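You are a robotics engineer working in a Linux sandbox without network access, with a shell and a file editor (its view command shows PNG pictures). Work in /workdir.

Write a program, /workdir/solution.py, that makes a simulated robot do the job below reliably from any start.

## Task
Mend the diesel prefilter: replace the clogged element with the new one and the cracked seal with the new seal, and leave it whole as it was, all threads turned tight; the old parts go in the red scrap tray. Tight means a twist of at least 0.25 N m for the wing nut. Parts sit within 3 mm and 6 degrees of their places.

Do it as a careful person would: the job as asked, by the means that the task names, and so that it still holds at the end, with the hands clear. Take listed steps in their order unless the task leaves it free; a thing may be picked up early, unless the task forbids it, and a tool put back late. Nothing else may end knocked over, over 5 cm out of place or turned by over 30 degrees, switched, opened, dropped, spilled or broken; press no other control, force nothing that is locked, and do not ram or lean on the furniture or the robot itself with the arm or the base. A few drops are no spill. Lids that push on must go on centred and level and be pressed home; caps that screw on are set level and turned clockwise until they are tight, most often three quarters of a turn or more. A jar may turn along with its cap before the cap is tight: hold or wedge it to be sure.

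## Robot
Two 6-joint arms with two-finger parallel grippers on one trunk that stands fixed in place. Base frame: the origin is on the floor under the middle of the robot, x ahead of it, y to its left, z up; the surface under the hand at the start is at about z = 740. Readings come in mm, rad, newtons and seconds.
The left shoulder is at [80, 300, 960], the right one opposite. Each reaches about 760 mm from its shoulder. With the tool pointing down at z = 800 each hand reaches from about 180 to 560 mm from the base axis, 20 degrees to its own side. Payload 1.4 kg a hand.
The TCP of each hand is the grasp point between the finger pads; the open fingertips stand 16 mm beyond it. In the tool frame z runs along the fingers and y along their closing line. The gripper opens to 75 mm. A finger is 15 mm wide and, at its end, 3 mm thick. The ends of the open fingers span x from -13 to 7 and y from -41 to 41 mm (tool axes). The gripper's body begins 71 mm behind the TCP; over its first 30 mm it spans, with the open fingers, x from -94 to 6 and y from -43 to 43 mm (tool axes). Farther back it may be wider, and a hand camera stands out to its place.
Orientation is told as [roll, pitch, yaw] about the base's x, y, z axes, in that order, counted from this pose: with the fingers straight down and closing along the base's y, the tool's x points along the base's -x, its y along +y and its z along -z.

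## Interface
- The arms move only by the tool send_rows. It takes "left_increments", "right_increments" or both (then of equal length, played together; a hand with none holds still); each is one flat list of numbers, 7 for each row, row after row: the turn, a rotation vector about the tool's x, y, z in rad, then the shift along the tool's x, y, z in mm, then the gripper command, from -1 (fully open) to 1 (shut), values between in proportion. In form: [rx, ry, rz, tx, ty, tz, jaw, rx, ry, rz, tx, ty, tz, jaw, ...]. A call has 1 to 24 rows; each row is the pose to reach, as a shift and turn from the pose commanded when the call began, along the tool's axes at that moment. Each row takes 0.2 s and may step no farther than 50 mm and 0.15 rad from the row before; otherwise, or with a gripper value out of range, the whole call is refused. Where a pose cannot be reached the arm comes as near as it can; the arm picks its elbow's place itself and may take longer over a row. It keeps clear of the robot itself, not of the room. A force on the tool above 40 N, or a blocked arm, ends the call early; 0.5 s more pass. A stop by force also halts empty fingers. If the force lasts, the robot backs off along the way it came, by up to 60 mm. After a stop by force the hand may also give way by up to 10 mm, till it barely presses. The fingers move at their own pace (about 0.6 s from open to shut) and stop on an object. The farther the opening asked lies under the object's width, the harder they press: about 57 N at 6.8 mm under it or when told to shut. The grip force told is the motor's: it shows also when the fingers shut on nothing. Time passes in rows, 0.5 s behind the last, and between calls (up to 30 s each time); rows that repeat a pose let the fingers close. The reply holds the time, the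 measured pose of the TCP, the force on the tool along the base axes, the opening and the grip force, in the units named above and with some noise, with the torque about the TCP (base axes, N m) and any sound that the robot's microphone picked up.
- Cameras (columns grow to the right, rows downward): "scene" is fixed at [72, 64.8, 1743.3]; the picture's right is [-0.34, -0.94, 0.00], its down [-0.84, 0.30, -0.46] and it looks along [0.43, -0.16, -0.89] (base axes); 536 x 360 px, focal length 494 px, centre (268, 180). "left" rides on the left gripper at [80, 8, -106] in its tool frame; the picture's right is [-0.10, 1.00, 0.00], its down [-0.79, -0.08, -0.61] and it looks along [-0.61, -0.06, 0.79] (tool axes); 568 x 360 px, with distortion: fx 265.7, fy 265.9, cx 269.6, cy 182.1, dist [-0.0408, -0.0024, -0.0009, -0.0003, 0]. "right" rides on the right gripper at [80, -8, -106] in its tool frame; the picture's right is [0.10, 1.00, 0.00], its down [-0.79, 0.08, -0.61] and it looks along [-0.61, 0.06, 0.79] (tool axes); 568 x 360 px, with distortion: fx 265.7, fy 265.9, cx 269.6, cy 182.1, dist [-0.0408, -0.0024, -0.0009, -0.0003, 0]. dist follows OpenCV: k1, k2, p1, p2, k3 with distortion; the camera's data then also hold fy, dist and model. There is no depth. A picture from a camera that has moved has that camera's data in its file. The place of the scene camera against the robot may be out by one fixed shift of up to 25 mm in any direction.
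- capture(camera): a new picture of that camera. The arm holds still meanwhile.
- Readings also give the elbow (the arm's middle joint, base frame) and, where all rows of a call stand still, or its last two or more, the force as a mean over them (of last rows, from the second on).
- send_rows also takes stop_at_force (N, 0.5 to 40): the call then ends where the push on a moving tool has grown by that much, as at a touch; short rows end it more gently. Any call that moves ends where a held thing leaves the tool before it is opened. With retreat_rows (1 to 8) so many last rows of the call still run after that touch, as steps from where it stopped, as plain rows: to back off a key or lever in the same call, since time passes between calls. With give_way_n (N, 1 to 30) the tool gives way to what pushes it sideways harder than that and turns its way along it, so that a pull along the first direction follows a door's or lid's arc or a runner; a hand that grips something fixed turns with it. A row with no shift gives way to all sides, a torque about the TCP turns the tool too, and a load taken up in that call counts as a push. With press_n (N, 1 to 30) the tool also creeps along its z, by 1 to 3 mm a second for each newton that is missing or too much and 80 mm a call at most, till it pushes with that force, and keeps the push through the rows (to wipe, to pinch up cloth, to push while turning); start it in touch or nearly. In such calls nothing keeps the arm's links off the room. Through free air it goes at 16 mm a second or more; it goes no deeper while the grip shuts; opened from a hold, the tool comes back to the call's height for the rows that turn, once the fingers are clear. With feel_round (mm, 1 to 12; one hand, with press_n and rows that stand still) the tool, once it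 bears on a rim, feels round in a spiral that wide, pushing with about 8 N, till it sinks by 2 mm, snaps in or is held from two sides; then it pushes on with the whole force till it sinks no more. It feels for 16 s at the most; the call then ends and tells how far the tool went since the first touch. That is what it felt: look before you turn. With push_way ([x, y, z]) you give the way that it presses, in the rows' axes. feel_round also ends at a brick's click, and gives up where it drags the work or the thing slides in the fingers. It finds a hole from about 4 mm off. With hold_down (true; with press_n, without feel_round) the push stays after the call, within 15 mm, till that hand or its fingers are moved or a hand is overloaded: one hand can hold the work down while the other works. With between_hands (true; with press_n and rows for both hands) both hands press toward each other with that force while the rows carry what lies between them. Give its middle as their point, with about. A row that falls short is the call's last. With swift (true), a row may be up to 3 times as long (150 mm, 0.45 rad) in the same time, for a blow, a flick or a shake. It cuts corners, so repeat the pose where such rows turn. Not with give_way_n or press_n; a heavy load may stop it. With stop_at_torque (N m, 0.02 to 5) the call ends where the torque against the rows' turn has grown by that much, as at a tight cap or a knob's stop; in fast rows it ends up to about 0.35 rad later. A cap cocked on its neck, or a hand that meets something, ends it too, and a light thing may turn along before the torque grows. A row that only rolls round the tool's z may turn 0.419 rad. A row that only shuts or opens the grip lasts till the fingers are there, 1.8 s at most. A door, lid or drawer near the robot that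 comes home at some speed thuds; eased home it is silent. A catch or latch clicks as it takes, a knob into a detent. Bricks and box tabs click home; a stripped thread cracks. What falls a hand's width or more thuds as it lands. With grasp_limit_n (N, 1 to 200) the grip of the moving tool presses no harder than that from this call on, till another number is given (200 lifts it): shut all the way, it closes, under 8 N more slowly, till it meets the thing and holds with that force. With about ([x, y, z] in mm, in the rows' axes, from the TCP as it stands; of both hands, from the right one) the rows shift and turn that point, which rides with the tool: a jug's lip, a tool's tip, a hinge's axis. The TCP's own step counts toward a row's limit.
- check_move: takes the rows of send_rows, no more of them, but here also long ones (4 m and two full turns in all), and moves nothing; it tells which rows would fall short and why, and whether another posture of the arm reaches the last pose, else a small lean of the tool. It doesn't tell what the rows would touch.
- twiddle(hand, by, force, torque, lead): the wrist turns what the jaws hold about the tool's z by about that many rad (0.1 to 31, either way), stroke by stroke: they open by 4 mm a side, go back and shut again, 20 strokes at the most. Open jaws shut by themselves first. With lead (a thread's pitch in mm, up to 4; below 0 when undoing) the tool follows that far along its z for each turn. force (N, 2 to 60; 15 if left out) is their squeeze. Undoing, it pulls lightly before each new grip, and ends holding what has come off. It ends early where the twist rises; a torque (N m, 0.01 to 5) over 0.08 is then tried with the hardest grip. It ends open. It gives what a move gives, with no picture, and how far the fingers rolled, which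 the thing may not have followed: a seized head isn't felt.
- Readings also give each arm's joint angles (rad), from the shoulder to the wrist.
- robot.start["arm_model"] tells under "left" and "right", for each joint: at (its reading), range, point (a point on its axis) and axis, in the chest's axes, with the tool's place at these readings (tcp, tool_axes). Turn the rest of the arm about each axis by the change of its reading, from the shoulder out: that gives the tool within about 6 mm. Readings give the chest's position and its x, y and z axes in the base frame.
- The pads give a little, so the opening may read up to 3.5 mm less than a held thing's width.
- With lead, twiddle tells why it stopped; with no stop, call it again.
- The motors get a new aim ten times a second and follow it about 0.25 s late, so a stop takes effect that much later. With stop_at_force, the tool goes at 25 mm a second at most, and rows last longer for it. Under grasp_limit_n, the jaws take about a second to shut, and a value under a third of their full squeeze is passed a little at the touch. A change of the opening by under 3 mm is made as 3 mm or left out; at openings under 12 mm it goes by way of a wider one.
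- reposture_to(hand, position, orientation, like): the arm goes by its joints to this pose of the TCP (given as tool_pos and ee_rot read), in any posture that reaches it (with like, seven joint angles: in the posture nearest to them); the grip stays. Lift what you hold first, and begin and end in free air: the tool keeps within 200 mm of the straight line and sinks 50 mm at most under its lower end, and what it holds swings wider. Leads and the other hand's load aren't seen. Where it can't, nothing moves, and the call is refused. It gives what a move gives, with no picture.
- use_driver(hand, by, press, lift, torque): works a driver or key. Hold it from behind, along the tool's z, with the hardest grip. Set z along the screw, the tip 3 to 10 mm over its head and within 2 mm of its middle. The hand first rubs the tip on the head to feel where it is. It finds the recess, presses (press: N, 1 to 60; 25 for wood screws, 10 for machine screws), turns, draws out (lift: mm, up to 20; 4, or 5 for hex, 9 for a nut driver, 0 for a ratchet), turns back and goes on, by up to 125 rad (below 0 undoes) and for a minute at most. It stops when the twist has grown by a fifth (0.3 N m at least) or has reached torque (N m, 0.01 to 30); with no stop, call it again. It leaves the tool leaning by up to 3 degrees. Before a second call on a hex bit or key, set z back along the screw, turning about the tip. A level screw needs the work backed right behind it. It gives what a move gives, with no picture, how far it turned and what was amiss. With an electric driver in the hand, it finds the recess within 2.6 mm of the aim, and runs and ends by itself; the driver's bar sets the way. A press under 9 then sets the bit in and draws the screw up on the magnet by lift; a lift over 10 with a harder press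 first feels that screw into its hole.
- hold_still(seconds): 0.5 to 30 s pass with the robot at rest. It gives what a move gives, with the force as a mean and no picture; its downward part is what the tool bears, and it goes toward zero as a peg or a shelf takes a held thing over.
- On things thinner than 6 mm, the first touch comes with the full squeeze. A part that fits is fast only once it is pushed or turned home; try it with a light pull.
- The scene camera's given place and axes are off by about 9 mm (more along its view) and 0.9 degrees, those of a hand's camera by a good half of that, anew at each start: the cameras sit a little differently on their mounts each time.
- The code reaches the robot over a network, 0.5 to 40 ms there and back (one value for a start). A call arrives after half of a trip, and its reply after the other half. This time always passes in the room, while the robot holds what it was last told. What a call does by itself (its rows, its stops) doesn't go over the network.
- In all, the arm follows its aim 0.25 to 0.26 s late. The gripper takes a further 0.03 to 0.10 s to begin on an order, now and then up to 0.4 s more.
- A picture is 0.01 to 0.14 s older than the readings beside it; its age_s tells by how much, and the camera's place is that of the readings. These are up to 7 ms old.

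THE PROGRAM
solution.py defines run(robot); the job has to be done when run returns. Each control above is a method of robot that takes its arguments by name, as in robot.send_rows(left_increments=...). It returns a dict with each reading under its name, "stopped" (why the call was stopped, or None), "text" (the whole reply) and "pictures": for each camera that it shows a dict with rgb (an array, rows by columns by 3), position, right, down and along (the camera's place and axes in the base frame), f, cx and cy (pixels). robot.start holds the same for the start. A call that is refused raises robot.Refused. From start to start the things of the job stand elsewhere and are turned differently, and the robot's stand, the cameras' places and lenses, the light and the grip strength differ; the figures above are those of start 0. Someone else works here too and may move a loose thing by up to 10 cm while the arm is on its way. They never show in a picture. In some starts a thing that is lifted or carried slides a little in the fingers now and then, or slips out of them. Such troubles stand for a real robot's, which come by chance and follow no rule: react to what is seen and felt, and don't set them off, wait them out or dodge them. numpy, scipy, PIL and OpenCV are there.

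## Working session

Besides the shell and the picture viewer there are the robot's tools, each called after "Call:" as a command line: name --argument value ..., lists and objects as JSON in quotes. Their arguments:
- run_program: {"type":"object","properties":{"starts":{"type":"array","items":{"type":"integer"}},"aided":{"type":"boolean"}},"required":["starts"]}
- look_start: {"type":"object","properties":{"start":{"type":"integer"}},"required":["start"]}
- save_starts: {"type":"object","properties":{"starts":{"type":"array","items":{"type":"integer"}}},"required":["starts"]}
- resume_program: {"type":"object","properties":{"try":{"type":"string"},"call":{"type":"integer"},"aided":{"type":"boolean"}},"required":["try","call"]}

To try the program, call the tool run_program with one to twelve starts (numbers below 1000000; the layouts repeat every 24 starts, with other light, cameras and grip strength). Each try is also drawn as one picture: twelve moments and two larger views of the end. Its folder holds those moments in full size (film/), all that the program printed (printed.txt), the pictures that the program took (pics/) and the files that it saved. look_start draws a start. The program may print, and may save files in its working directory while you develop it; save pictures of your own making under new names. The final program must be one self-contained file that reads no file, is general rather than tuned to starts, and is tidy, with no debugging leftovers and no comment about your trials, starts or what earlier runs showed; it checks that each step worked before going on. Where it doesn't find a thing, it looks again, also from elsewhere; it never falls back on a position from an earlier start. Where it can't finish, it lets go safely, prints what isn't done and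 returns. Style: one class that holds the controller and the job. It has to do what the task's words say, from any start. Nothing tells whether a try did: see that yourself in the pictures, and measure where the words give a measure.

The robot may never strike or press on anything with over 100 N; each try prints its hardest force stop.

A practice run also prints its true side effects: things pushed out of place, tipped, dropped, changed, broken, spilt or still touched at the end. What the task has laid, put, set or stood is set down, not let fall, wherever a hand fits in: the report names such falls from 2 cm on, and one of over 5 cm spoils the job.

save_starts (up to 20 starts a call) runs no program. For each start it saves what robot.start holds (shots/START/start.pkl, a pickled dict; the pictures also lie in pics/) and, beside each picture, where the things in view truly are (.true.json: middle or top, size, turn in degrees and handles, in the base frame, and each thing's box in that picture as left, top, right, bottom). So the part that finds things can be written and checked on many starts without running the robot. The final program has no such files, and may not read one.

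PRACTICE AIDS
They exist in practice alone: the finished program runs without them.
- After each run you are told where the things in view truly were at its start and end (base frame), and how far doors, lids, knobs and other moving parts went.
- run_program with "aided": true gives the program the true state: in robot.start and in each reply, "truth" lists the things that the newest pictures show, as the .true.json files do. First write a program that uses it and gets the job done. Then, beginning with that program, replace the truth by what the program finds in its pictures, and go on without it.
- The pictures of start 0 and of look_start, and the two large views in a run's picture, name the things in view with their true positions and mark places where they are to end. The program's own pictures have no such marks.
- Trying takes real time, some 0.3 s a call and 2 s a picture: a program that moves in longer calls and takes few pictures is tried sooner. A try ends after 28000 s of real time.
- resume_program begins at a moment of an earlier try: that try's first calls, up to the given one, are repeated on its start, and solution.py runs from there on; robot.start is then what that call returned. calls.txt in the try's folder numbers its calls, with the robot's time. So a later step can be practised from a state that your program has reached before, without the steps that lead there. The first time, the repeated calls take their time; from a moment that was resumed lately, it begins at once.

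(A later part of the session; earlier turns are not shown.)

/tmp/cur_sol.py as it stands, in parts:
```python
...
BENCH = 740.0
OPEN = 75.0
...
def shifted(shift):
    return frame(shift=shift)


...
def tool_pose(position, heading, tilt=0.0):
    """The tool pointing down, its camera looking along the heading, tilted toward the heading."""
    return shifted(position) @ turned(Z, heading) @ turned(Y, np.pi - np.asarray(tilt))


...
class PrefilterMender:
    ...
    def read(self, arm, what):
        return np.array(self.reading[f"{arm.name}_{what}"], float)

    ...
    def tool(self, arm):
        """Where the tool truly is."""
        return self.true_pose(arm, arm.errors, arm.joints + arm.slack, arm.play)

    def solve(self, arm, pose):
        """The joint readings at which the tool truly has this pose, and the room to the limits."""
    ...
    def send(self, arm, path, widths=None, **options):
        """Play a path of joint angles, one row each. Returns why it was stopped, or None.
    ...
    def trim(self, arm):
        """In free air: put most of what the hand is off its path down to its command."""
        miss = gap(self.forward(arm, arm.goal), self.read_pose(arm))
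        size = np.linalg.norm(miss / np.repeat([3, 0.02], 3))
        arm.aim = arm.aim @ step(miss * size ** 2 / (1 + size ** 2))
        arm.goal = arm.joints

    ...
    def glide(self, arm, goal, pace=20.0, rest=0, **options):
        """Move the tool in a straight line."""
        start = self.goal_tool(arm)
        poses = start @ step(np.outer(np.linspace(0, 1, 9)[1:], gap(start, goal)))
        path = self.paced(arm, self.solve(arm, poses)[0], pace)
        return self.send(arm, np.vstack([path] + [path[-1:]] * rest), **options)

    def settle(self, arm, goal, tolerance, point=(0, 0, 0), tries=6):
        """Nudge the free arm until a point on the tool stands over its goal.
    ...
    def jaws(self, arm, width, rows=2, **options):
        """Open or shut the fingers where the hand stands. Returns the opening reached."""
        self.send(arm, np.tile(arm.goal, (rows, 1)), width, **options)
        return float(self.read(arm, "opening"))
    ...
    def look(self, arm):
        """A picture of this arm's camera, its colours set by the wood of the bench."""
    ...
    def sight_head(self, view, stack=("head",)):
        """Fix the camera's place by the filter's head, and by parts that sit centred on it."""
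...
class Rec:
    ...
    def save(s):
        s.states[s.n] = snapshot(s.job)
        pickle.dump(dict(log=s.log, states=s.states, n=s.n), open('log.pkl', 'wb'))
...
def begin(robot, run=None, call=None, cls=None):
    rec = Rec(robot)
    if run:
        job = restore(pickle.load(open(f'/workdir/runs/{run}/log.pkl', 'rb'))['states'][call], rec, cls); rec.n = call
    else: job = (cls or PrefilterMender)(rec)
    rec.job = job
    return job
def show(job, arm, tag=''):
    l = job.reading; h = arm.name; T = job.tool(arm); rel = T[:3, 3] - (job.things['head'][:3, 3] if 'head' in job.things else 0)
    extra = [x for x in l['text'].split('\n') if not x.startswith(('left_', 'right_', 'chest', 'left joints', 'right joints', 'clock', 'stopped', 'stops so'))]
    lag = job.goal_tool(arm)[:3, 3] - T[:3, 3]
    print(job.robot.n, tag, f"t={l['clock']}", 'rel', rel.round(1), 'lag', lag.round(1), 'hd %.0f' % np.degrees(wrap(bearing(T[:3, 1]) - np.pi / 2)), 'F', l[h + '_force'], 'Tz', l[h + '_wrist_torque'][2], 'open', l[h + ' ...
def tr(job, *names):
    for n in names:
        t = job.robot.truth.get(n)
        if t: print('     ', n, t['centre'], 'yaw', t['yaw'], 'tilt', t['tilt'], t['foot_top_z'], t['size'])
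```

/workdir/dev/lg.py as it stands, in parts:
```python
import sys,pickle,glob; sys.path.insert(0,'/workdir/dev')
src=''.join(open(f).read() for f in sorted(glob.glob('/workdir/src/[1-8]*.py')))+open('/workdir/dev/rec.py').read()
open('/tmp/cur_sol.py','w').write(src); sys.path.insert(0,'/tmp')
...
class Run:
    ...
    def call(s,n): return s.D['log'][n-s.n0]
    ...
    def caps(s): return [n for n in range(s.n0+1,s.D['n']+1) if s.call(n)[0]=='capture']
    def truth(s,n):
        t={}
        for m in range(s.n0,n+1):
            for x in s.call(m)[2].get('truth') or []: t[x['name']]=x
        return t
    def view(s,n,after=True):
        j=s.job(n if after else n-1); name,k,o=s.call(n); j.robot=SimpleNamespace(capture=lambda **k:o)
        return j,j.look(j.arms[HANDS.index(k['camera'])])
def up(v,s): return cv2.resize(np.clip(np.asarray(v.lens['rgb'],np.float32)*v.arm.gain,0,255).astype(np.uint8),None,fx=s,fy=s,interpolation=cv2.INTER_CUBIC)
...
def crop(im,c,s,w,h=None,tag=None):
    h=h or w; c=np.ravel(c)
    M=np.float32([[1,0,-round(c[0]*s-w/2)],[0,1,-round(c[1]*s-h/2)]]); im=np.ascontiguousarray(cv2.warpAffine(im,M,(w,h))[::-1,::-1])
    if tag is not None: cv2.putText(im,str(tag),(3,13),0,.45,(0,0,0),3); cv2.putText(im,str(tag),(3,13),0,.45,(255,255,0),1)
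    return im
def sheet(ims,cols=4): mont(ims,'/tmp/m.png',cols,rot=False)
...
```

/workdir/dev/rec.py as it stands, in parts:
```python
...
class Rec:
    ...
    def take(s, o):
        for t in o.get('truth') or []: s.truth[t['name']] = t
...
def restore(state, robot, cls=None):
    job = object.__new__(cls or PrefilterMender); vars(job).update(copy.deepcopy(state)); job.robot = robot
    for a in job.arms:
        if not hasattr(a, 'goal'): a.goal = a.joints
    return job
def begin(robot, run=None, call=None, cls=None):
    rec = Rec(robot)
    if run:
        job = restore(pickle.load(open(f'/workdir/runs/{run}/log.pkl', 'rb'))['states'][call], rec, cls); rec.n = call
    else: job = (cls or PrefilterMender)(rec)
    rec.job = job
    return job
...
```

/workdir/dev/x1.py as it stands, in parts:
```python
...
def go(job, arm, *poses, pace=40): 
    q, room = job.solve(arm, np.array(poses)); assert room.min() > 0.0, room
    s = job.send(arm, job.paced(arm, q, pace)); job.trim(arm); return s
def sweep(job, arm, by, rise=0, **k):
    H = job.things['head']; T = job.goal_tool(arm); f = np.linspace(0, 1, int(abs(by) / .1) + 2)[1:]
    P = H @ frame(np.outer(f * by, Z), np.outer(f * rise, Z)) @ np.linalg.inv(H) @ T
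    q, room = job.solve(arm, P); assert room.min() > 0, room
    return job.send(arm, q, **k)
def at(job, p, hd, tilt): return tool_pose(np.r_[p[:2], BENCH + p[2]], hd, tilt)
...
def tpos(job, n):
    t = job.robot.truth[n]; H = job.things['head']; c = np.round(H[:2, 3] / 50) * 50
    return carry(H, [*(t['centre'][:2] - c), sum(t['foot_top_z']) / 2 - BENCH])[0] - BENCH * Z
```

Call:
resume_program --try "027_start16" --call 225 --aided true

```text
start 16: the program ran to its end; ended at 369 s after 67 calls; force stops 0; side effects: none; picture: runs/029_start16/film.png
truly, at the start (base frame, mm): new seal middle [362.0, -267.0, 755.0], turned -73.0 degrees; new element middle [391.0, -376.0, 770.0], turned 51.0 degrees; element collar middle [400.0, -100.0, 872.0], turned -90.0 degrees; filter bowl middle [400.0, -100.0, 842.0], turned -90.0 degrees; wing nut middle [400.0, -100.0, 899.0], turned -90.0 degrees; clogged element middle [400.0, -100.0, 833.0], turned -90.0 degrees; cracked seal middle [400.0, -100.0, 793.0], turned -90.0 degrees; scrap top [400.0, 170.0, 744.0], turned -90.0 degrees; seal rest middle [362.0, -267.0, 746.0], turned -73.0 degrees; red scrap tray middle [400.0, 170.0, 755.0], turned -90.0 degrees; leaflet middle [626.0, 26.0, 873.0], turned -86.0 degrees
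truly, at the end (base frame, mm): new seal middle [400.0, -100.0, 798.0], turned 39.0 degrees; new element middle [345.0, -493.0, 770.0], turned 34.0 degrees; element collar middle [303.0, -130.0, 749.0], turned -106.0 degrees; filter bowl middle [258.0, -210.0, 786.0], turned -77.0 degrees; wing nut middle [298.0, -58.0, 752.0], turned 142.0 degrees; clogged element middle [442.0, -493.0, 770.0], turned -132.0 degrees; cracked seal middle [521.0, -351.0, 743.0], turned -146.0 degrees; scrap top [400.0, 170.0, 744.0], turned -90.0 degrees; red scrap tray middle [400.0, 170.0, 755.0], turned -90.0 degrees; leaflet middle [626.0, 26.0, 873.0], turned -86.0 degrees; seal rest middle [363.0, -266.0, 746.0], turned -72.0 degrees
244 new wall t=331.9 rel [ -47.4 -140.5   31.2] lag [-0.5  0.5 -5.9] hd 15 F [0.5, 0.8, 4.7] Tz 0.01 open 6.1 48.2  
      new seal [362.0, -266.0, 755.0] yaw -72.0 tilt 1 [752.0, 759.0] [58.0, 58.0, 6.0]
      seal rest [363.0, -266.0, 746.0] yaw -72.0 tilt 0 [740.0, 752.0] [80.0, 32.0, 12.0]
      new seal [401.0, -103.0, 924.0] yaw 30.0 tilt 2 [920.0, 929.0] [58.0, 58.0, 6.0]
      new seal [401.0, -102.0, 821.0] yaw 30.0 tilt 2 [817.0, 825.0] [58.0, 58.0, 6.0]
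[-0.47 -0.74 -1.58]
254 laid t=342.2 rel [-22.4 -10.7  81.9] lag [-0.2 -0.  -4.1] hd 119 F [-1.8, -1.5, 1.4] Tz 0.05 open 6.2 24.7  
      new seal [401.0, -101.0, 806.0] yaw 31.0 tilt 3 [801.0, 810.0] [58.0, 58.0, 6.0]
      new seal [400.0, -99.0, 803.0] yaw 39.0 tilt 6 [796.0, 810.0] [58.0, 58.0, 6.0]
      new seal [400.0, -99.0, 803.0] yaw 39.0 tilt 6 [796.0, 810.0] [58.0, 58.0, 6.0]
True
272 above t=356.2 rel [-0.9  1.9 90.2] lag [-0.2  1.8 -0.6] hd 103 F [-5.8, -4.6, 0.6] Tz -0.08 open 50.6 0.1  
273 press t=357.4 rel [ 0.4  3.  85.2] lag [-0.8 -0.2 -5.2] hd 103 F [-0.4, -1.0, 2.8] Tz -0.01 open 50.6 0.4  
      new seal [400.0, -100.0, 803.0] yaw 39.0 tilt 5 [796.0, 809.0] [58.0, 58.0, 6.0]
275 press t=358.6 rel [ 0.5  3.4 83.3] lag [-1.  -0.8 -9.5] hd 103 F [0.5, 1.9, 5.4] Tz -0.01 open 50.6 0.0  
      new seal [400.0, -100.0, 802.0] yaw 39.0 tilt 5 [796.0, 808.0] [58.0, 58.0, 6.0]
277 press t=359.8 rel [ 0.7  2.8 82.6] lag [ -1.2  -0.2 -16.9] hd 103 F [-0.2, 1.7, 6.9] Tz 0.01 open 50.6 0.1  
      new seal [400.0, -100.0, 802.0] yaw 39.0 tilt 5 [795.0, 809.0] [58.0, 58.0, 6.0]
279 press t=360.9 rel [ 0.8  2.6 80.2] lag [ -1.5   0.3 -22.4] hd 103 F [-1.6, 0.3, 10.4] Tz -0.05 open 50.6 0.0  
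      new seal [400.0, -100.0, 801.0] yaw 39.0 tilt 10 [791.0, 810.0] [58.0, 58.0, 6.0]
281 press t=362.1 rel [ 0.6  2.7 78. ] lag [ -1.3   0.2 -28.2] hd 103 F [-1.8, 0.5, 12.0] Tz 0.02 open 50.6 0.2  
      new seal [400.0, -100.0, 799.0] yaw 39.0 tilt 11 [789.0, 808.0] [58.0, 58.0, 6.0]
283 press t=363.3 rel [ 0.5  2.7 77.5] lag [ -1.2   0.2 -35.7] hd 103 F [-2.8, 0.7, 13.8] Tz 0.04 open 50.6 0.5  
      new seal [400.0, -100.0, 798.0] yaw 39.0 tilt 11 [789.0, 808.0] [58.0, 58.0, 6.0]
285 press t=364.4 rel [ 0.3  3.3 76.5] lag [ -1.   -0.4 -42.9] hd 104 F [-3.9, 2.1, 16.8] Tz 0.07 open 50.6 0.8  
      new seal [400.0, -100.0, 798.0] yaw 39.0 tilt 11 [789.0, 808.0] [58.0, 58.0, 6.0]
      new seal [400.0, -100.0, 798.0] yaw 39.0 tilt 11 [789.0, 808.0] [58.0, 58.0, 6.0]
```

```bash
cd /workdir && cat runs/029_start16/printed.txt | cut -c1-170 | head -14
```

```text
244 new wall t=331.9 rel [ -47.4 -140.5   31.2] lag [-0.5  0.5 -5.9] hd 15 F [0.5, 0.8, 4.7] Tz 0.01 open 6.1 48.2  
      new seal [362.0, -266.0, 755.0] yaw -72.0 tilt 1 [752.0, 759.0] [58.0, 58.0, 6.0]
      seal rest [363.0, -266.0, 746.0] yaw -72.0 tilt 0 [740.0, 752.0] [80.0, 32.0, 12.0]
      new seal [401.0, -103.0, 924.0] yaw 30.0 tilt 2 [920.0, 929.0] [58.0, 58.0, 6.0]
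      new seal [401.0, -102.0, 821.0] yaw 30.0 tilt 2 [817.0, 825.0] [58.0, 58.0, 6.0]
[-0.47 -0.74 -1.58]
254 laid t=342.2 rel [-22.4 -10.7  81.9] lag [-0.2 -0.  -4.1] hd 119 F [-1.8, -1.5, 1.4] Tz 0.05 open 6.2 24.7  
      new seal [401.0, -101.0, 806.0] yaw 31.0 tilt 3 [801.0, 810.0] [58.0, 58.0, 6.0]
      new seal [400.0, -99.0, 803.0] yaw 39.0 tilt 6 [796.0, 810.0] [58.0, 58.0, 6.0]
      new seal [400.0, -99.0, 803.0] yaw 39.0 tilt 6 [796.0, 810.0] [58.0, 58.0, 6.0]
True
272 above t=356.2 rel [-0.9  1.9 90.2] lag [-0.2  1.8 -0.6] hd 103 F [-5.8, -4.6, 0.6] Tz -0.08 open 50.6 0.1  
273 press t=357.4 rel [ 0.4  3.  85.2] lag [-0.8 -0.2 -5.2] hd 103 F [-0.4, -1.0, 2.8] Tz -0.01 open 50.6 0.4  
      new seal [400.0, -100.0, 803.0] yaw 39.0 tilt 5 [796.0, 809.0] [58.0, 58.0, 6.0]
```

```bash
cd /workdir && sed -n 262,274p runs/029_start16/calls.txt; cat > dev/e13.py <<'E'
def run(robot):
    job = begin(robot, '029_start16', 266)
    try:
        R, L = job.arms; HP = job.things['head']; H = HP[:3, 3]; h = H[:2]; az = .5
        t = -.33; tip = np.array([-6.5, 0, 16])
        for hd in (az + 1.3, az - 1.3):
            P = shifted([*h, BENCH + 76]) @ tool_pose([0, 0, 0], hd, t) @ shifted(-tip); job.jaws(R, 48.5); job.glide(R, P); job.trim(R); job.sight_head(job.look(R)); job.settle(R, P, .6, point=tip); show(job, R, 'above')
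            job.glide(R, shifted(-16 * Z) @ P, 8); show(job, R, 'touch')
            for f in (8, 16, 28):
                job.send(R, np.tile(R.goal, (12, 1)), press_n=f, push_way=(-P[2, :3]).tolist()); show(job, R, 'press'); job.look(R); tr(job, 'new seal')
            job.glide(R, P); job.jaws(R, OPEN); job.look(R); job.look(L); tr(job, 'new seal'); job.glide(R, at(job, [*h, 200], hd, t)); go(job, R, at(job, [*h, 200], az - 1.3, t))
    finally: job.robot.save()
E
dev/mk x1.py e13.py
```

```text
262 349.5 s send_rows
263 349.5 s capture
264 349.6 s capture
265 349.6 s capture
266 351.8 s send_rows
267 352.6 s send_rows
268 353.3 s send_rows
269 354.0 s send_rows
270 354.8 s send_rows
271 355.5 s send_rows
272 356.2 s send_rows
273 357.4 s send_rows
274 357.4 s capture
```

Call:
resume_program --try "029_start16" --call 266 --aided true

```text
start 16: the program ran to its end; ended at 395 s after 37 calls; force stops 0; side effects: none; picture: runs/030_start16/film.png
truly, at the start (base frame, mm): new seal middle [362.0, -267.0, 755.0], turned -73.0 degrees; new element middle [391.0, -376.0, 770.0], turned 51.0 degrees; element collar middle [400.0, -100.0, 872.0], turned -90.0 degrees; filter bowl middle [400.0, -100.0, 842.0], turned -90.0 degrees; wing nut middle [400.0, -100.0, 899.0], turned -90.0 degrees; clogged element middle [400.0, -100.0, 833.0], turned -90.0 degrees; cracked seal middle [400.0, -100.0, 793.0], turned -90.0 degrees; scrap top [400.0, 170.0, 744.0], turned -90.0 degrees; seal rest middle [362.0, -267.0, 746.0], turned -73.0 degrees; red scrap tray middle [400.0, 170.0, 755.0], turned -90.0 degrees; leaflet middle [626.0, 26.0, 873.0], turned -86.0 degrees
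truly, at the end (base frame, mm): new seal middle [400.0, -100.0, 793.0], turned 39.0 degrees; new element middle [345.0, -493.0, 770.0], turned 34.0 degrees; element collar middle [303.0, -130.0, 749.0], turned -106.0 degrees; filter bowl middle [258.0, -210.0, 786.0], turned -77.0 degrees; wing nut middle [298.0, -58.0, 752.0], turned 142.0 degrees; clogged element middle [442.0, -493.0, 770.0], turned -132.0 degrees; cracked seal middle [521.0, -351.0, 743.0], turned -146.0 degrees; scrap top [400.0, 170.0, 744.0], turned -90.0 degrees; red scrap tray middle [400.0, 170.0, 755.0], turned -90.0 degrees; seal rest middle [363.0, -266.0, 746.0], turned -72.0 degrees; leaflet middle [626.0, 26.0, 873.0], turned -86.0 degrees
274 above t=357.4 rel [ 0.4 -1.5 92.5] lag [-0.1  0.6 -0.1] hd 103 F [-0.7, -1.9, 0.0] Tz 0.0 open 47.7 0.1  
275 touch t=358.3 rel [ 1.1 -1.1 85.1] lag [-0.8 -0.1 -8. ] hd 103 F [-1.2, 0.0, 3.5] Tz 0.0 open 47.7 0.0  
276 press t=361.2 rel [ 1.4 -2.  82.5] lag [0. 0. 0.] hd 103 F [-1.4, 0.9, 9.3] Tz 0.03 open 47.7 0.0  
      new seal [400.0, -100.0, 801.0] yaw 39.0 tilt 4 [796.0, 807.0] [58.0, 58.0, 6.0]
278 press t=364.2 rel [ 1.2 -2.3 76.9] lag [0. 0. 0.] hd 104 F [-3.2, 1.3, 16.0] Tz 0.04 open 47.7 0.0  
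      new seal [400.0, -100.0, 797.0] yaw 39.0 tilt 9 [788.0, 806.0] [58.0, 58.0, 6.0]
280 press t=367.2 rel [ 2.9 -4.4 74.2] lag [0. 0. 0.] hd 105 F [-6.5, 2.3, 25.5] Tz -0.06 open 47.7 0.7  
      new seal [400.0, -100.0, 797.0] yaw 40.0 tilt 9 [788.0, 806.0] [58.0, 58.0, 6.0]
      new seal [400.0, -100.0, 796.0] yaw 40.0 tilt 6 [789.0, 802.0] [58.0, 58.0, 6.0]
290 above t=379.7 rel [-1.2  0.4 92.7] lag [0. 0. 0.] hd -46 F [-3.5, -1.0, -0.6] Tz 0.0 open 47.7 0.1  
291 touch t=380.8 rel [-0.3  1.1 79.8] lag [-0.3 -0.3 -2.5] hd -46 F [-1.9, -1.2, 4.3] Tz -0.04 open 47.7 0.0  
292 press t=383.7 rel [ 0.3  1.5 75.5] lag [0. 0. 0.] hd -46 F [1.3, -1.7, 9.1] Tz 0.0 open 47.5 0.0  
      new seal [400.0, -100.0, 795.0] yaw 40.0 tilt 1 [791.0, 799.0] [58.0, 58.0, 6.0]
294 press t=386.7 rel [-0.1  2.4 72.9] lag [0. 0. 0.] hd -46 F [-0.5, -3.7, 16.5] Tz 0.11 open 47.7 0.3  
      new seal [400.0, -100.0, 793.0] yaw 40.0 tilt 1 [790.0, 797.0] [58.0, 58.0, 6.0]
296 press t=389.7 rel [ 0.5  2.  71.3] lag [0. 0. 0.] hd -47 F [-0.1, -7.4, 27.7] Tz 0.23 open 47.8 0.7  
      new seal [400.0, -100.0, 793.0] yaw 40.0 tilt 1 [790.0, 797.0] [58.0, 58.0, 6.0]
      new seal [400.0, -100.0, 793.0] yaw 40.0 tilt 0 [790.0, 796.0] [58.0, 58.0, 6.0]
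```

```bash
cd /workdir; tail -2 runs/030_start16/calls.txt; cat > dev/e14.py <<'E'
def run(robot):
    job = begin(robot, '030_start16', 303)
    try:
        R, L = job.arms; HP = job.things['head']; H = HP[:3, 3]; h = H[:2]; az = .5
        def over(name, hd, t, z):
            go(job, R, at(job, [*h, z], hd, t)); job.jaws(R, R.width, 1); job.sight_head(job.look(R)); job.look(L); show(job, R, 'over'); tr(job, name)
            d = tpos(job, name)[:2] - job.tool(R)[:2, 3]; job.settle(R, at(job, [*(h - d), z], hd, t), .7); return h - d
        def mount(name, zg, hd0, hd, t, seat, force=20):
            p = tpos(job, name)
            go(job, R, shifted(Z * (BENCH + 215 - job.tool(R)[2, 3])) @ job.tool(R), at(job, [*p[:2], 220], hd0, t)); job.glide(R, at(job, [*p[:2], zg + 60], hd0, t), 30, rest=1); job.look(R); p = tpos(job, name)
            job.glide(R, at(job, [*p[:2], zg], hd0, t), 12); job.jaws(R, 0, grasp_limit_n=force); show(job, R, 'got ' + name); job.look(R); tr(job, name)
            job.glide(R, at(job, [*p[:2], zg + 175], hd0, t), 35); job.look(R)
            g = over(name, hd, t, zg + 170)
            if name == 'wing nut': return
            for z in (zg + 152, zg + seat + 16, zg + seat - 6):
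                if z <= zg + 152: job.glide(R, at(job, [*g, z], hd, t), 8, rest=2); show(job, R, 'down'); job.look(R); tr(job, name)
            job.glide(R, job.tool(R)); job.jaws(R, OPEN); job.glide(R, at(job, [*h, 200], hd, t)); job.look(R); tr(job, name)
        mount('new element', 52, -.6, az, .2, 63)
        mount('element collar', 26, .9, az, .2, 123)
        mount('filter bowl', 80, az, az, .2, 56)
        mount('wing nut', 23, np.radians(52 - 1.4), az, .2, 56, 30)
    finally: job.robot.save()
E
dev/mk x1.py e14.py
```

```text
302 393.8 s send_rows
303 394.5 s send_rows
```

Call:
resume_program --try "030_start16" --call 303 --aided true

```text
start 16: the program crashed; ended at 395 s after 0 calls; force stops 0; side effects: none; picture: runs/031_start16/film.png
truly, at the start (base frame, mm): new seal middle [362.0, -267.0, 755.0], turned -73.0 degrees; new element middle [391.0, -376.0, 770.0], turned 51.0 degrees; element collar middle [400.0, -100.0, 872.0], turned -90.0 degrees; filter bowl middle [400.0, -100.0, 842.0], turned -90.0 degrees; wing nut middle [400.0, -100.0, 899.0], turned -90.0 degrees; clogged element middle [400.0, -100.0, 833.0], turned -90.0 degrees; cracked seal middle [400.0, -100.0, 793.0], turned -90.0 degrees; scrap top [400.0, 170.0, 744.0], turned -90.0 degrees; seal rest middle [362.0, -267.0, 746.0], turned -73.0 degrees; red scrap tray middle [400.0, 170.0, 755.0], turned -90.0 degrees; leaflet middle [626.0, 26.0, 873.0], turned -86.0 degrees
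truly, at the end (base frame, mm): new seal middle [400.0, -100.0, 793.0], turned 39.0 degrees; new element middle [345.0, -493.0, 770.0], turned 34.0 degrees; element collar middle [303.0, -130.0, 749.0], turned -106.0 degrees; filter bowl middle [258.0, -210.0, 786.0], turned -77.0 degrees; wing nut middle [298.0, -58.0, 752.0], turned 142.0 degrees; clogged element middle [442.0, -493.0, 770.0], turned -132.0 degrees; cracked seal middle [521.0, -351.0, 743.0], turned -146.0 degrees; scrap top [400.0, 170.0, 744.0], turned -90.0 degrees; red scrap tray middle [400.0, 170.0, 755.0], turned -90.0 degrees; seal rest middle [363.0, -266.0, 746.0], turned -72.0 degrees; leaflet middle [626.0, 26.0, 873.0], turned -86.0 degrees
Traceback (most recent call last):
  File "solution.py", line 850, in run
    mount('new element', 52, -.6, az, .2, 63)
    ~~~~~^^^^^^^^^^^^^^^^^^^^^^^^^^^^^^^^^^^^
  File "solution.py", line 842, in mount
    go(job, R, shifted(Z * (BENCH + 215 - job.tool(R)[2, 3])) @ job.tool(R), at(job, [*p[:2], 220], hd0, t)); job.glide(R, at(job, [*p[:2], zg + 60], hd0, t), 30, rest=1); job.look(R); p = tpos(job, name)
    ~~^^^^^^^^^^^^^^^^^^^^^^^^^^^^^^^^^^^^^^^^^^^^^^^^^^^^^^^^^^^^^^^^^^^^^^^^^^^^^^^^^^^^^^^^^^^^^^^^^^^^^^
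  File "solution.py", line 818, in go
    q, room = job.solve(arm, np.array(poses)); assert room.min() > 0.0, room
                                                      ^^^^^^^^^^^^^^^^
AssertionError: [-0.    0.43]
```

```bash
cd /workdir && python3 - <<'E'
s=open('/workdir/dev/e14.py').read()
s=s.replace("        mount('new element'","        go(job, R, at(job, [*h, 205], az, .2))\n        mount('new element'")
open('/workdir/dev/e14.py','w').write(s)
s=open('/workdir/dev/rec.py').read()
s=s.replace("""        job = restore(pickle.load(open(f'/workdir/runs/{run}/log.pkl', 'rb'))['states'][call], rec, cls); rec.n = call
""","""        D = pickle.load(open(f'/workdir/runs/{run}/log.pkl', 'rb')); job = restore(D['states'][call], rec, cls); rec.n = call
        for c in D['log'][:len(D['log']) - (D['n'] - call)]: rec.take(c[2])
""")
open('/workdir/dev/rec.py','w').write(s)
s=open('/workdir/dev/e14.py').read()
s=s.replace("        def over(","""        for n, c, z in [('new element', [345, -493], 770), ('element collar', [303, -130], 749), ('filter bowl', [258, -210], 786), ('wing nut', [298, -58], 752)]: job.robot.truth.setdefault(n, dict(centre=c + [z], foot_top_z=[z, z]))
        def over(""")
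open('/workdir/dev/e14.py','w').write(s)
E
dev/mk x1.py e14.py
```

```text
(no output)
```

Call:
resume_program --try "030_start16" --call 303 --aided true

```text
start 16: the program ran to its end; ended at 488 s after 92 calls; force stops 1, the hardest at 51 N; side effects: pf nut is still touched; picture: runs/032_start16/film.png
truly, at the start (base frame, mm): new seal middle [362.0, -267.0, 755.0], turned -73.0 degrees; new element middle [391.0, -376.0, 770.0], turned 51.0 degrees; element collar middle [400.0, -100.0, 872.0], turned -90.0 degrees; filter bowl middle [400.0, -100.0, 842.0], turned -90.0 degrees; wing nut middle [400.0, -100.0, 899.0], turned -90.0 degrees; clogged element middle [400.0, -100.0, 833.0], turned -90.0 degrees; cracked seal middle [400.0, -100.0, 793.0], turned -90.0 degrees; scrap top [400.0, 170.0, 744.0], turned -90.0 degrees; seal rest middle [362.0, -267.0, 746.0], turned -73.0 degrees; red scrap tray middle [400.0, 170.0, 755.0], turned -90.0 degrees; leaflet middle [626.0, 26.0, 873.0], turned -86.0 degrees
truly, at the end (base frame, mm): new seal middle [400.0, -100.0, 793.0], turned 39.0 degrees; new element middle [400.0, -99.0, 833.0], turned 97.0 degrees; element collar middle [303.0, -130.0, 749.0], turned -106.0 degrees; filter bowl middle [400.0, -100.0, 859.0], turned -77.0 degrees; wing nut middle [401.0, -100.0, 923.0], turned 120.0 degrees; clogged element middle [442.0, -493.0, 770.0], turned -132.0 degrees; cracked seal middle [521.0, -351.0, 743.0], turned -146.0 degrees; scrap top [400.0, 170.0, 744.0], turned -90.0 degrees; red scrap tray middle [400.0, 170.0, 755.0], turned -90.0 degrees; leaflet middle [626.0, 26.0, 873.0], turned -86.0 degrees; seal rest middle [363.0, -266.0, 746.0], turned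 -72.0 degrees
 [740.0, 759.0] [34.0, 34.0, 19.0]
341 over t=437.9 rel [  1.    1.7 189.5] lag [-0.2 -0.2 -0.2] hd 29 F [-1.7, -1.2, -0.7] Tz 0.05 open 0.0 0.0  
      element collar [303.0, -130.0, 749.0] yaw -106.0 tilt 0 [740.0, 759.0] [34.0, 34.0, 19.0]
348 down t=445.5 rel [100.7  30.7 188.7] lag [ -1.8  -1.6 -10.7] hd 29 F [-0.2, 0.2, -0.2] Tz -0.02 open 0.0 0.1  
      element collar [303.0, -130.0, 749.0] yaw -106.0 tilt 0 [740.0, 759.0] [34.0, 34.0, 19.0]
350 down t=446.9 rel [ 99.7  30.5 167.6] lag [-0.7 -1.6 -2.6] hd 29 F [5.0, 2.3, 1.4] Tz 0.0 open 0.0 0.1  
      element collar [303.0, -130.0, 749.0] yaw -106.0 tilt 0 [740.0, 759.0] [34.0, 34.0, 19.0]
352 down t=448.4 rel [ 98.8  30.  144. ] lag [ 0.  -0.8 -1. ] hd 29 F [4.0, 1.2, -0.2] Tz 0.0 open 0.0 0.1  
      element collar [303.0, -130.0, 749.0] yaw -106.0 tilt 0 [740.0, 759.0] [34.0, 34.0, 19.0]
      element collar [303.0, -130.0, 749.0] yaw -106.0 tilt 0 [740.0, 759.0] [34.0, 34.0, 19.0]
362 got filter bowl t=460.7 rel [-147.3 -108.    77.3] lag [2.7 1.3 2.7] hd 28 F [-0.5, 0.1, -0.1] Tz -0.01 open 54.6 16.9  
      filter bowl [258.0, -210.0, 786.0] yaw -77.0 tilt 0 [740.0, 832.0] [56.0, 56.0, 92.0]
369 over t=464.8 rel [  0.8   0.9 249.2] lag [-0.1  0.  -0.1] hd 28 F [-2.5, -2.0, -3.1] Tz 0.02 open 54.6 16.4  
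      filter bowl [404.0, -98.0, 958.0] yaw -77.0 tilt 0 [912.0, 1004.0] [56.0, 56.0, 92.0]
373 down t=468.6 rel [ -4.1  -1.2 229.9] lag [ 1.  -0.1  2.2] hd 28 F [3.5, 1.4, -0.5] Tz -0.04 open 54.6 16.4  
      filter bowl [399.0, -100.0, 938.0] yaw -77.0 tilt 0 [892.0, 984.0] [56.0, 56.0, 92.0]
375 down t=471.8 rel [ -5.7  -1.7 151.4] lag [2.5 0.7 0.7] hd 28 F [0.4, -0.4, 0.4] Tz 0.01 open 54.6 16.7  
      filter bowl [397.0, -100.0, 860.0] yaw -77.0 tilt 0 [814.0, 906.0] [56.0, 56.0, 92.0]
377 down t=473.3 rel [ -5.   -1.5 150. ] lag [  1.7   0.7 -20. ] hd 28 F [2.8, 1.8, 11.9] Tz -0.02 open 54.6 17.3  
      filter bowl [398.0, -100.0, 859.0] yaw -77.0 tilt 1 [813.0, 906.0] [56.0, 56.0, 92.0]
      filter bowl [400.0, -100.0, 859.0] yaw -77.0 tilt 4 [811.0, 907.0] [56.0, 56.0, 92.0]
387 got wing nut t=483.6 rel [-101.6   44.    22.1] lag [0.5 0.7 0.9] hd 50 F [0.5, 0.3, -0.3] Tz 0.03 open 44.8 25.8  
      wing nut [298.0, -57.0, 752.0] yaw 142.0 tilt 0 [740.0, 764.0] [46.0, 19.0, 23.0]
394 over t=487.5 rel [  1.   -1.6 192.8] lag [ 0.1 -0.3 -0.2] hd 28 F [-3.1, -1.6, -0.9] Tz -0.01 open 44.8 26.5  
      wing nut [403.0, -100.0, 923.0] yaw 120.0 tilt 1 [911.0, 935.0] [46.0, 19.0, 23.0]
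```

```bash
cd /workdir && cat runs/032_start16/printed.txt | cut -c1-170 | head -14; python3 - <<'E'
import sys; sys.path.insert(0,'dev')
from lg import *
r=Run('032'); ims=[]
for n in range(326,337):
    c=r.call(n); o=c[2]
    if c[0]!='capture': print(n,o['right_tool_pos'],o['right_opening'],o['right_finger_force'],o['right_force'],o['stopped'])
for n in r.caps():
    if n in (310,312,315,316,323,331,334,363,365,368,369,378,383,386,388,390,393,394):
        j,v=r.view(n); im=up(v,1); ims.append(crop(im,[270,180],1,300,tag=n))
sheet(ims,5)
E
```

```text
309 got new element t=406.9 rel [ -65.1 -387.3   51.9] lag [ 0.2 -4.3  0.1] hd -34 F [-1.1, 1.2, 1.1] Tz -0.06 open 39.4 16.6  
      new element [345.0, -492.0, 770.0] yaw 35.0 tilt 0 [740.0, 800.0] [41.0, 41.0, 60.0]
316 over t=412.3 rel [ -1.3   4.4 225.3] lag [-0.9 -0.8 -0.5] hd 29 F [-2.0, -0.4, -2.1] Tz 0.04 open 39.4 15.7  
      new element [400.0, -95.0, 942.0] yaw 98.0 tilt 0 [912.0, 972.0] [41.0, 41.0, 60.0]
320 down t=416.3 rel [ -0.9  -0.5 204.2] lag [-0.3 -0.8 -0.1] hd 28 F [1.4, 1.0, 0.1] Tz 0.01 open 39.4 15.6  
      new element [401.0, -101.0, 921.0] yaw 97.0 tilt 0 [891.0, 951.0] [41.0, 41.0, 60.0]
322 down t=419.2 rel [ -1.2  -0.5 129.6] lag [ 0.2 -0.6  1.4] hd 28 F [-0.2, -0.5, 1.0] Tz -0.03 open 39.4 16.9  
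      new element [400.0, -101.0, 846.0] yaw 98.0 tilt 0 [816.0, 876.0] [41.0, 41.0, 60.0]
324 down t=420.8 rel [ -0.6   0.7 115.9] lag [-0.6 -1.7 -6.9] hd 29 F [3.7, 1.3, 7.0] Tz 0.05 open 39.4 15.9  
      new element [401.0, -100.0, 833.0] yaw 98.0 tilt 0 [803.0, 863.0] [41.0, 41.0, 60.0]
      new element [400.0, -99.0, 833.0] yaw 97.0 tilt 0 [803.0, 863.0] [41.0, 41.0, 60.0]
334 got element collar t=434.4 rel [-91.8 -26.7  80.3] lag [-2.2 -3.4  6.4] hd 50 F [-0.4, -0.5, -0.4] Tz -0.02 open 0.0 0.1  
      element collar [303.0, -130.0, 749.0] yaw -106.0 tilt 0 [740.0, 759.0] [34.0, 34.0, 19.0]
341 over t=437.9 rel [  1.    1.7 189.5] lag [-0.2 -0.2 -0.2] hd 29 F [-1.7, -1.2, -0.7] Tz 0.05 open 0.0 0.0  
326 [398.3, -99.6, 855.7] 39.2 16.2 [-1.6, -1.6, -1.9] None
327 [398.5, -99.1, 855.9] 75.0 0.1 [-0.3, -1.0, -0.3] None
328 [402.5, -100.6, 937.9] 75.0 0.0 [-2.0, -0.7, -1.9] None
330 [304.5, -130.3, 959.4] 75.0 0.1 [4.5, 2.6, 1.7] None
331 [302.2, -129.0, 830.4] 74.7 0.1 [-2.8, -0.4, 7.4] None
333 [305.3, -132.5, 824.8] 75.0 0.0 [-2.3, 0.6, 2.0] stopped in row 6 (right hand): the force on the tool passed its limit at 51 N (the readings are from after the stop); the commanded pose is now the measured one
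334 [307.4, -129.0, 818.4] 0.0 0.1 [-0.4, -0.5, -0.4] None
336 [304.8, -131.5, 933.5] 0.0 0.0 [-0.8, 0.6, -4.3] None
```

View /tmp/m.png

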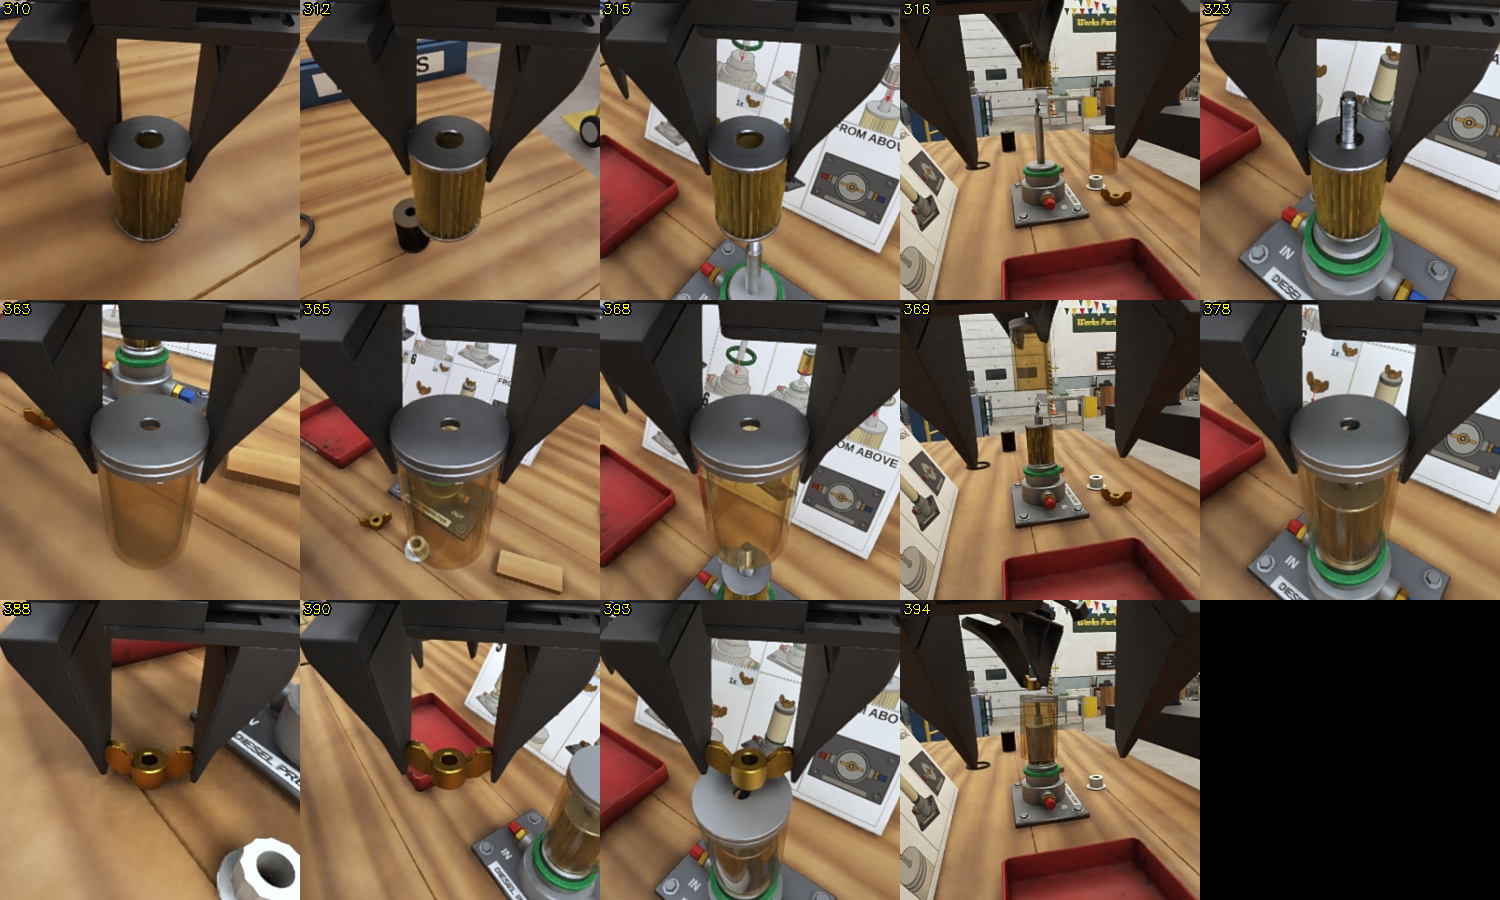

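```bash
cd /workdir; python3 - <<'E'
s=open('/workdir/dev/e14.py').read()
s=s.replace("'030_start16', 303","'032_start16', 328").replace("        mount('new element', 52, -.6, az, .2, 63)\n","").replace("26, .9, az, .2","26, .35, az, .4")
s=s.replace("show(job, R, 'down');","job.settle(R, at(job, [*g, z], hd, t), .7) if z > zg + seat else 0; show(job, R, 'down');").replace("zg + seat + 16","zg + seat + 24").replace("(zg + 152,","(zg + 163,").replace("z <= zg + 152","z <= zg + 163")
open('/workdir/dev/e14.py','w').write(s)
E
dev/mk x1.py e14.py
```

```text
(no output)
```

Call:
resume_program --try "032_start16" --call 328 --aided true

```text
start 16: the program ran to its end; ended at 489 s after 72 calls; force stops 0; side effects: pf nut is still touched; picture: runs/033_start16/film.png
truly, at the start (base frame, mm): new seal middle [362.0, -267.0, 755.0], turned -73.0 degrees; new element middle [391.0, -376.0, 770.0], turned 51.0 degrees; element collar middle [400.0, -100.0, 872.0], turned -90.0 degrees; filter bowl middle [400.0, -100.0, 842.0], turned -90.0 degrees; wing nut middle [400.0, -100.0, 899.0], turned -90.0 degrees; clogged element middle [400.0, -100.0, 833.0], turned -90.0 degrees; cracked seal middle [400.0, -100.0, 793.0], turned -90.0 degrees; scrap top [400.0, 170.0, 744.0], turned -90.0 degrees; seal rest middle [362.0, -267.0, 746.0], turned -73.0 degrees; red scrap tray middle [400.0, 170.0, 755.0], turned -90.0 degrees; leaflet middle [626.0, 26.0, 873.0], turned -86.0 degrees
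truly, at the end (base frame, mm): new seal middle [400.0, -100.0, 793.0], turned 39.0 degrees; new element middle [400.0, -99.0, 833.0], turned 97.0 degrees; element collar middle [400.0, -100.0, 872.0], turned -102.0 degrees; filter bowl middle [400.0, -100.0, 842.0], turned -77.0 degrees; wing nut middle [400.0, -100.0, 923.0], turned 120.0 degrees; clogged element middle [442.0, -493.0, 770.0], turned -132.0 degrees; cracked seal middle [521.0, -351.0, 743.0], turned -146.0 degrees; scrap top [400.0, 170.0, 744.0], turned -90.0 degrees; red scrap tray middle [400.0, 170.0, 755.0], turned -90.0 degrees; leaflet middle [626.0, 26.0, 873.0], turned -86.0 degrees; seal rest middle [363.0, -266.0, 746.0], turned -72.0 degrees
ilt 0 [740.0, 759.0] [34.0, 34.0, 19.0]
341 over t=438.1 rel [  0.8  -0.4 196.7] lag [-0.1 -0.  -0. ] hd 29 F [-1.9, 0.1, -1.5] Tz 0.0 open 22.9 16.7  
      element collar [404.0, -99.0, 923.0] yaw -97.0 tilt 0 [913.0, 932.0] [34.0, 34.0, 19.0]
344 down t=440.9 rel [ -3.8  -1.6 189.6] lag [0.7 0.1 0.2] hd 29 F [-1.2, -1.2, -1.5] Tz -0.01 open 22.7 16.1  
      element collar [399.0, -101.0, 916.0] yaw -102.0 tilt 1 [906.0, 925.0] [34.0, 34.0, 19.0]
346 down t=442.4 rel [ -3.7  -1.5 172.6] lag [0.4 0.4 0.5] hd 29 F [-0.1, 0.5, 0.6] Tz -0.03 open 22.7 15.4  
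      element collar [399.0, -100.0, 899.0] yaw -102.0 tilt 1 [889.0, 909.0] [34.0, 34.0, 19.0]
348 down t=444.2 rel [ -2.3  -1.3 146.3] lag [-0.8 -0.2 -3.3] hd 29 F [0.9, 0.1, 4.7] Tz -0.02 open 22.7 16.7  
      element collar [400.0, -100.0, 872.0] yaw -102.0 tilt 1 [863.0, 882.0] [34.0, 34.0, 19.0]
      element collar [400.0, -100.0, 872.0] yaw -102.0 tilt 0 [863.0, 882.0] [34.0, 34.0, 19.0]
358 got filter bowl t=454.9 rel [-144.3 -107.2   77.6] lag [-0.2  0.3  2.4] hd 28 F [0.0, -0.7, 0.9] Tz 0.02 open 54.6 16.9  
      filter bowl [258.0, -211.0, 786.0] yaw -77.0 tilt 0 [740.0, 832.0] [56.0, 56.0, 92.0]
365 over t=459.1 rel [  0.7  -1.9 248.2] lag [ 0.   0.3 -0.2] hd 29 F [-2.9, -1.7, -1.8] Tz 0.02 open 54.6 16.0  
      filter bowl [401.0, -102.0, 956.0] yaw -77.0 tilt 1 [910.0, 1003.0] [56.0, 56.0, 92.0]
372 down t=464.8 rel [ -0.4   0.  241.1] lag [ 0.2  0.3 -0.2] hd 29 F [5.0, 3.1, 0.5] Tz 0.0 open 54.6 16.8  
      filter bowl [400.0, -100.0, 949.0] yaw -77.0 tilt 0 [903.0, 995.0] [56.0, 56.0, 92.0]
379 down t=471.7 rel [  0.2   0.2 160.9] lag [-0.7  0.1 -0.3] hd 28 F [2.2, 1.3, -1.1] Tz 0.02 open 54.6 16.5  
      filter bowl [400.0, -99.0, 869.0] yaw -77.0 tilt 0 [823.0, 915.0] [56.0, 56.0, 92.0]
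381 down t=473.4 rel [ -0.4  -0.2 133.6] lag [ 0.2  0.5 -3.4] hd 29 F [2.3, 1.7, 2.7] Tz 0.02 open 54.6 17.2  
      filter bowl [400.0, -100.0, 842.0] yaw -77.0 tilt 0 [796.0, 888.0] [56.0, 56.0, 92.0]
      filter bowl [400.0, -100.0, 842.0] yaw -77.0 tilt 0 [796.0, 888.0] [56.0, 56.0, 92.0]
391 got wing nut t=483.8 rel [-102.1   44.4   22.3] lag [1.  0.4 0.7] hd 50 F [0.3, 1.3, 0.2] Tz -0.02 open 44.8 25.5  
      wing nut [297.0, -58.0, 752.0] yaw 142.0 tilt 1 [740.0, 764.0] [46.0, 19.0, 23.0]
398 over t=487.7 rel [  1.6  -0.6 191.6] lag [-0.1  0.1 -0.2] hd 28 F [-1.7, -0.7, -1.4] Tz 0.03 open 44.8 25.9  
      wing nut [403.0, -100.0, 922.0] yaw 120.0 tilt 1 [910.0, 934.0] [46.0, 19.0, 23.0]
```

```bash
cd /workdir && cat > dev/e15.py <<'E'
def run(robot):
    job = begin(robot, '033_start16', 400)
    try:
        R, L = job.arms; HP = job.things['head']; H = HP[:3, 3]; h = H[:2]; az = .5
        T = job.tool(R)
        for z in (184, 178, 172, 166): job.glide(R, shifted(Z * (BENCH + z - T[2, 3])) @ T, 6); show(job, R, 'down'); job.look(R); tr(job, 'wing nut')
        sweep(job, R, -1.57, stop_at_torque=.15); show(job, R, 'first'); job.look(R); tr(job, 'wing nut')
        def rows(hds, z): return job.solve(R, HP @ tool_pose([0, 0, z], np.array(hds), .2))[0]
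        job.glide(R, job.tool(R)); hd = az - 1.57
        for i in range(14):
            z = 176 - .625 * i
            job.send(R, rows(np.r_[[hd] * 2, np.linspace(hd, hd + np.pi, 10)[1:], [hd + np.pi] * 3], z), [56] * 12 + [41] * 2, swift=True)
            s = job.send(R, rows(np.linspace(hd + np.pi, hd, 24)[1:], z), stop_at_torque=.15); show(job, R, 'stroke'); job.look(R); tr(job, 'wing nut')
            if s: break
        for k in range(8): sweep(job, R, -.08); job.jaws(R, R.width); show(job, R, 'more'); job.look(R); tr(job, 'wing nut')
    finally: job.robot.save()
E
dev/mk x1.py e15.py
```

```text
(no output)
```

Call:
resume_program --try "033_start16" --call 400 --aided true

```text
start 16: the program ran to its end; ended at 637 s after 71 calls; force stops 0; side effects: none; picture: runs/034_start16/film.png
truly, at the start (base frame, mm): new seal middle [362.0, -267.0, 755.0], turned -73.0 degrees; new element middle [391.0, -376.0, 770.0], turned 51.0 degrees; element collar middle [400.0, -100.0, 872.0], turned -90.0 degrees; filter bowl middle [400.0, -100.0, 842.0], turned -90.0 degrees; wing nut middle [400.0, -100.0, 899.0], turned -90.0 degrees; clogged element middle [400.0, -100.0, 833.0], turned -90.0 degrees; cracked seal middle [400.0, -100.0, 793.0], turned -90.0 degrees; scrap top [400.0, 170.0, 744.0], turned -90.0 degrees; seal rest middle [362.0, -267.0, 746.0], turned -73.0 degrees; red scrap tray middle [400.0, 170.0, 755.0], turned -90.0 degrees; leaflet middle [626.0, 26.0, 873.0], turned -86.0 degrees
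truly, at the end (base frame, mm): new seal middle [400.0, -100.0, 793.0], turned 39.0 degrees; new element middle [400.0, -100.0, 833.0], turned 97.0 degrees; element collar middle [400.0, -101.0, 872.0], turned -98.0 degrees; filter bowl middle [400.0, -100.0, 842.0], turned -77.0 degrees; wing nut middle [400.0, -100.0, 900.0], turned 147.0 degrees; clogged element middle [442.0, -493.0, 770.0], turned -132.0 degrees; cracked seal middle [521.0, -351.0, 743.0], turned -146.0 degrees; scrap top [400.0, 170.0, 744.0], turned -90.0 degrees; red scrap tray middle [400.0, 170.0, 755.0], turned -90.0 degrees; seal rest middle [363.0, -266.0, 746.0], turned -72.0 degrees; leaflet middle [626.0, 26.0, 873.0], turned -86.0 degrees
.2 rel [ -0.7   1.  172.6] lag [-0.1  0.5 -1.6] hd -62 F [-1.9, -1.2, 0.0] Tz 0.08 open 44.8 28.2  
      wing nut [400.0, -100.0, 901.0] yaw -144.0 tilt 0 [889.0, 913.0] [46.0, 19.0, 23.0]
440 stroke t=603.1 rel [ -0.7   0.1 171.1] lag [-0.1  1.3 -0.7] hd -62 F [-6.7, -3.3, -2.7] Tz 0.14 open 44.8 27.9  
      wing nut [400.0, -100.0, 900.0] yaw 37.0 tilt 0 [889.0, 912.0] [46.0, 19.0, 23.0]
443 stroke t=614.0 rel [ -0.9   0.8 170.8] lag [ 0.1  0.6 -1.1] hd -62 F [-2.1, -0.9, 0.2] Tz 0.08 open 44.8 28.6  
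      wing nut [400.0, -100.0, 900.0] yaw -142.0 tilt 0 [888.0, 911.0] [46.0, 19.0, 23.0]
446 stroke t=623.0 rel [  0.1   1.1 170.9] lag [0. 0. 0.] hd 43 F [0.2, 0.3, 0.5] Tz -0.02 open 44.6 28.3 stopped in row 11 (right hand): the torque grew by the amount asked; the commanded pose is now the measured on 
      wing nut [400.0, -100.0, 900.0] yaw 145.0 tilt 0 [888.0, 911.0] [46.0, 19.0, 23.0]
449 more t=624.9 rel [  0.8   0.9 170.6] lag [-0.6  0.2  0.3] hd 40 F [-0.8, -0.1, -0.1] Tz 0.12 open 44.5 27.3  
      wing nut [400.0, -100.0, 900.0] yaw 144.0 tilt 0 [888.0, 911.0] [46.0, 19.0, 23.0]
452 more t=626.7 rel [  4.1  -0.1 171. ] lag [-0.1 -0.3 -0.1] hd 34 F [-0.9, 0.7, 0.9] Tz 0.04 open 39.8 0.0  
      wing nut [400.0, -100.0, 900.0] yaw 147.0 tilt 0 [888.0, 911.0] [46.0, 19.0, 23.0]
455 more t=628.4 rel [  3.9  -0.5 171.1] lag [ 0.1 -0.1 -0.3] hd 30 F [-0.8, 0.5, -0.8] Tz 0.01 open 39.8 0.1  
      wing nut [400.0, -100.0, 900.0] yaw 147.0 tilt 0 [888.0, 911.0] [46.0, 19.0, 23.0]
458 more t=630.2 rel [  3.6  -2.  170.9] lag [0.5 0.9 0. ] hd 25 F [-1.4, 0.3, 0.0] Tz 0.05 open 39.8 0.0  
      wing nut [400.0, -100.0, 900.0] yaw 147.0 tilt 0 [888.0, 911.0] [46.0, 19.0, 23.0]
461 more t=631.9 rel [  3.   -2.5 170.8] lag [0.9 1.2 0.1] hd 20 F [0.7, 0.1, 0.4] Tz 0.01 open 39.8 0.0  
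      wing nut [400.0, -100.0, 900.0] yaw 147.0 tilt 0 [888.0, 911.0] [46.0, 19.0, 23.0]
464 more t=633.8 rel [  3.5  -3.4 170.8] lag [0.3 1.9 0.1] hd 16 F [-1.5, -0.4, 0.6] Tz 0.02 open 39.8 0.0  
      wing nut [400.0, -100.0, 900.0] yaw 147.0 tilt 0 [888.0, 911.0] [46.0, 19.0, 23.0]
467 more t=635.5 rel [  2.4  -3.4 171.2] lag [ 1.3  1.4 -0.4] hd 11 F [-1.0, -1.6, -0.1] Tz 0.03 open 39.8 0.1  
      wing nut [400.0, -100.0, 900.0] yaw 147.0 tilt 0 [888.0, 911.0] [46.0, 19.0, 23.0]
470 more t=637.2 rel [  2.8  -3.1 170.8] lag [0.7 1.  0.1] hd 7 F [0.9, 0.9, 0.7] Tz 0.07 open 39.8 0.1  
      wing nut [400.0, -100.0, 900.0] yaw 147.0 tilt 0 [888.0, 911.0] [46.0, 19.0, 23.0]
```

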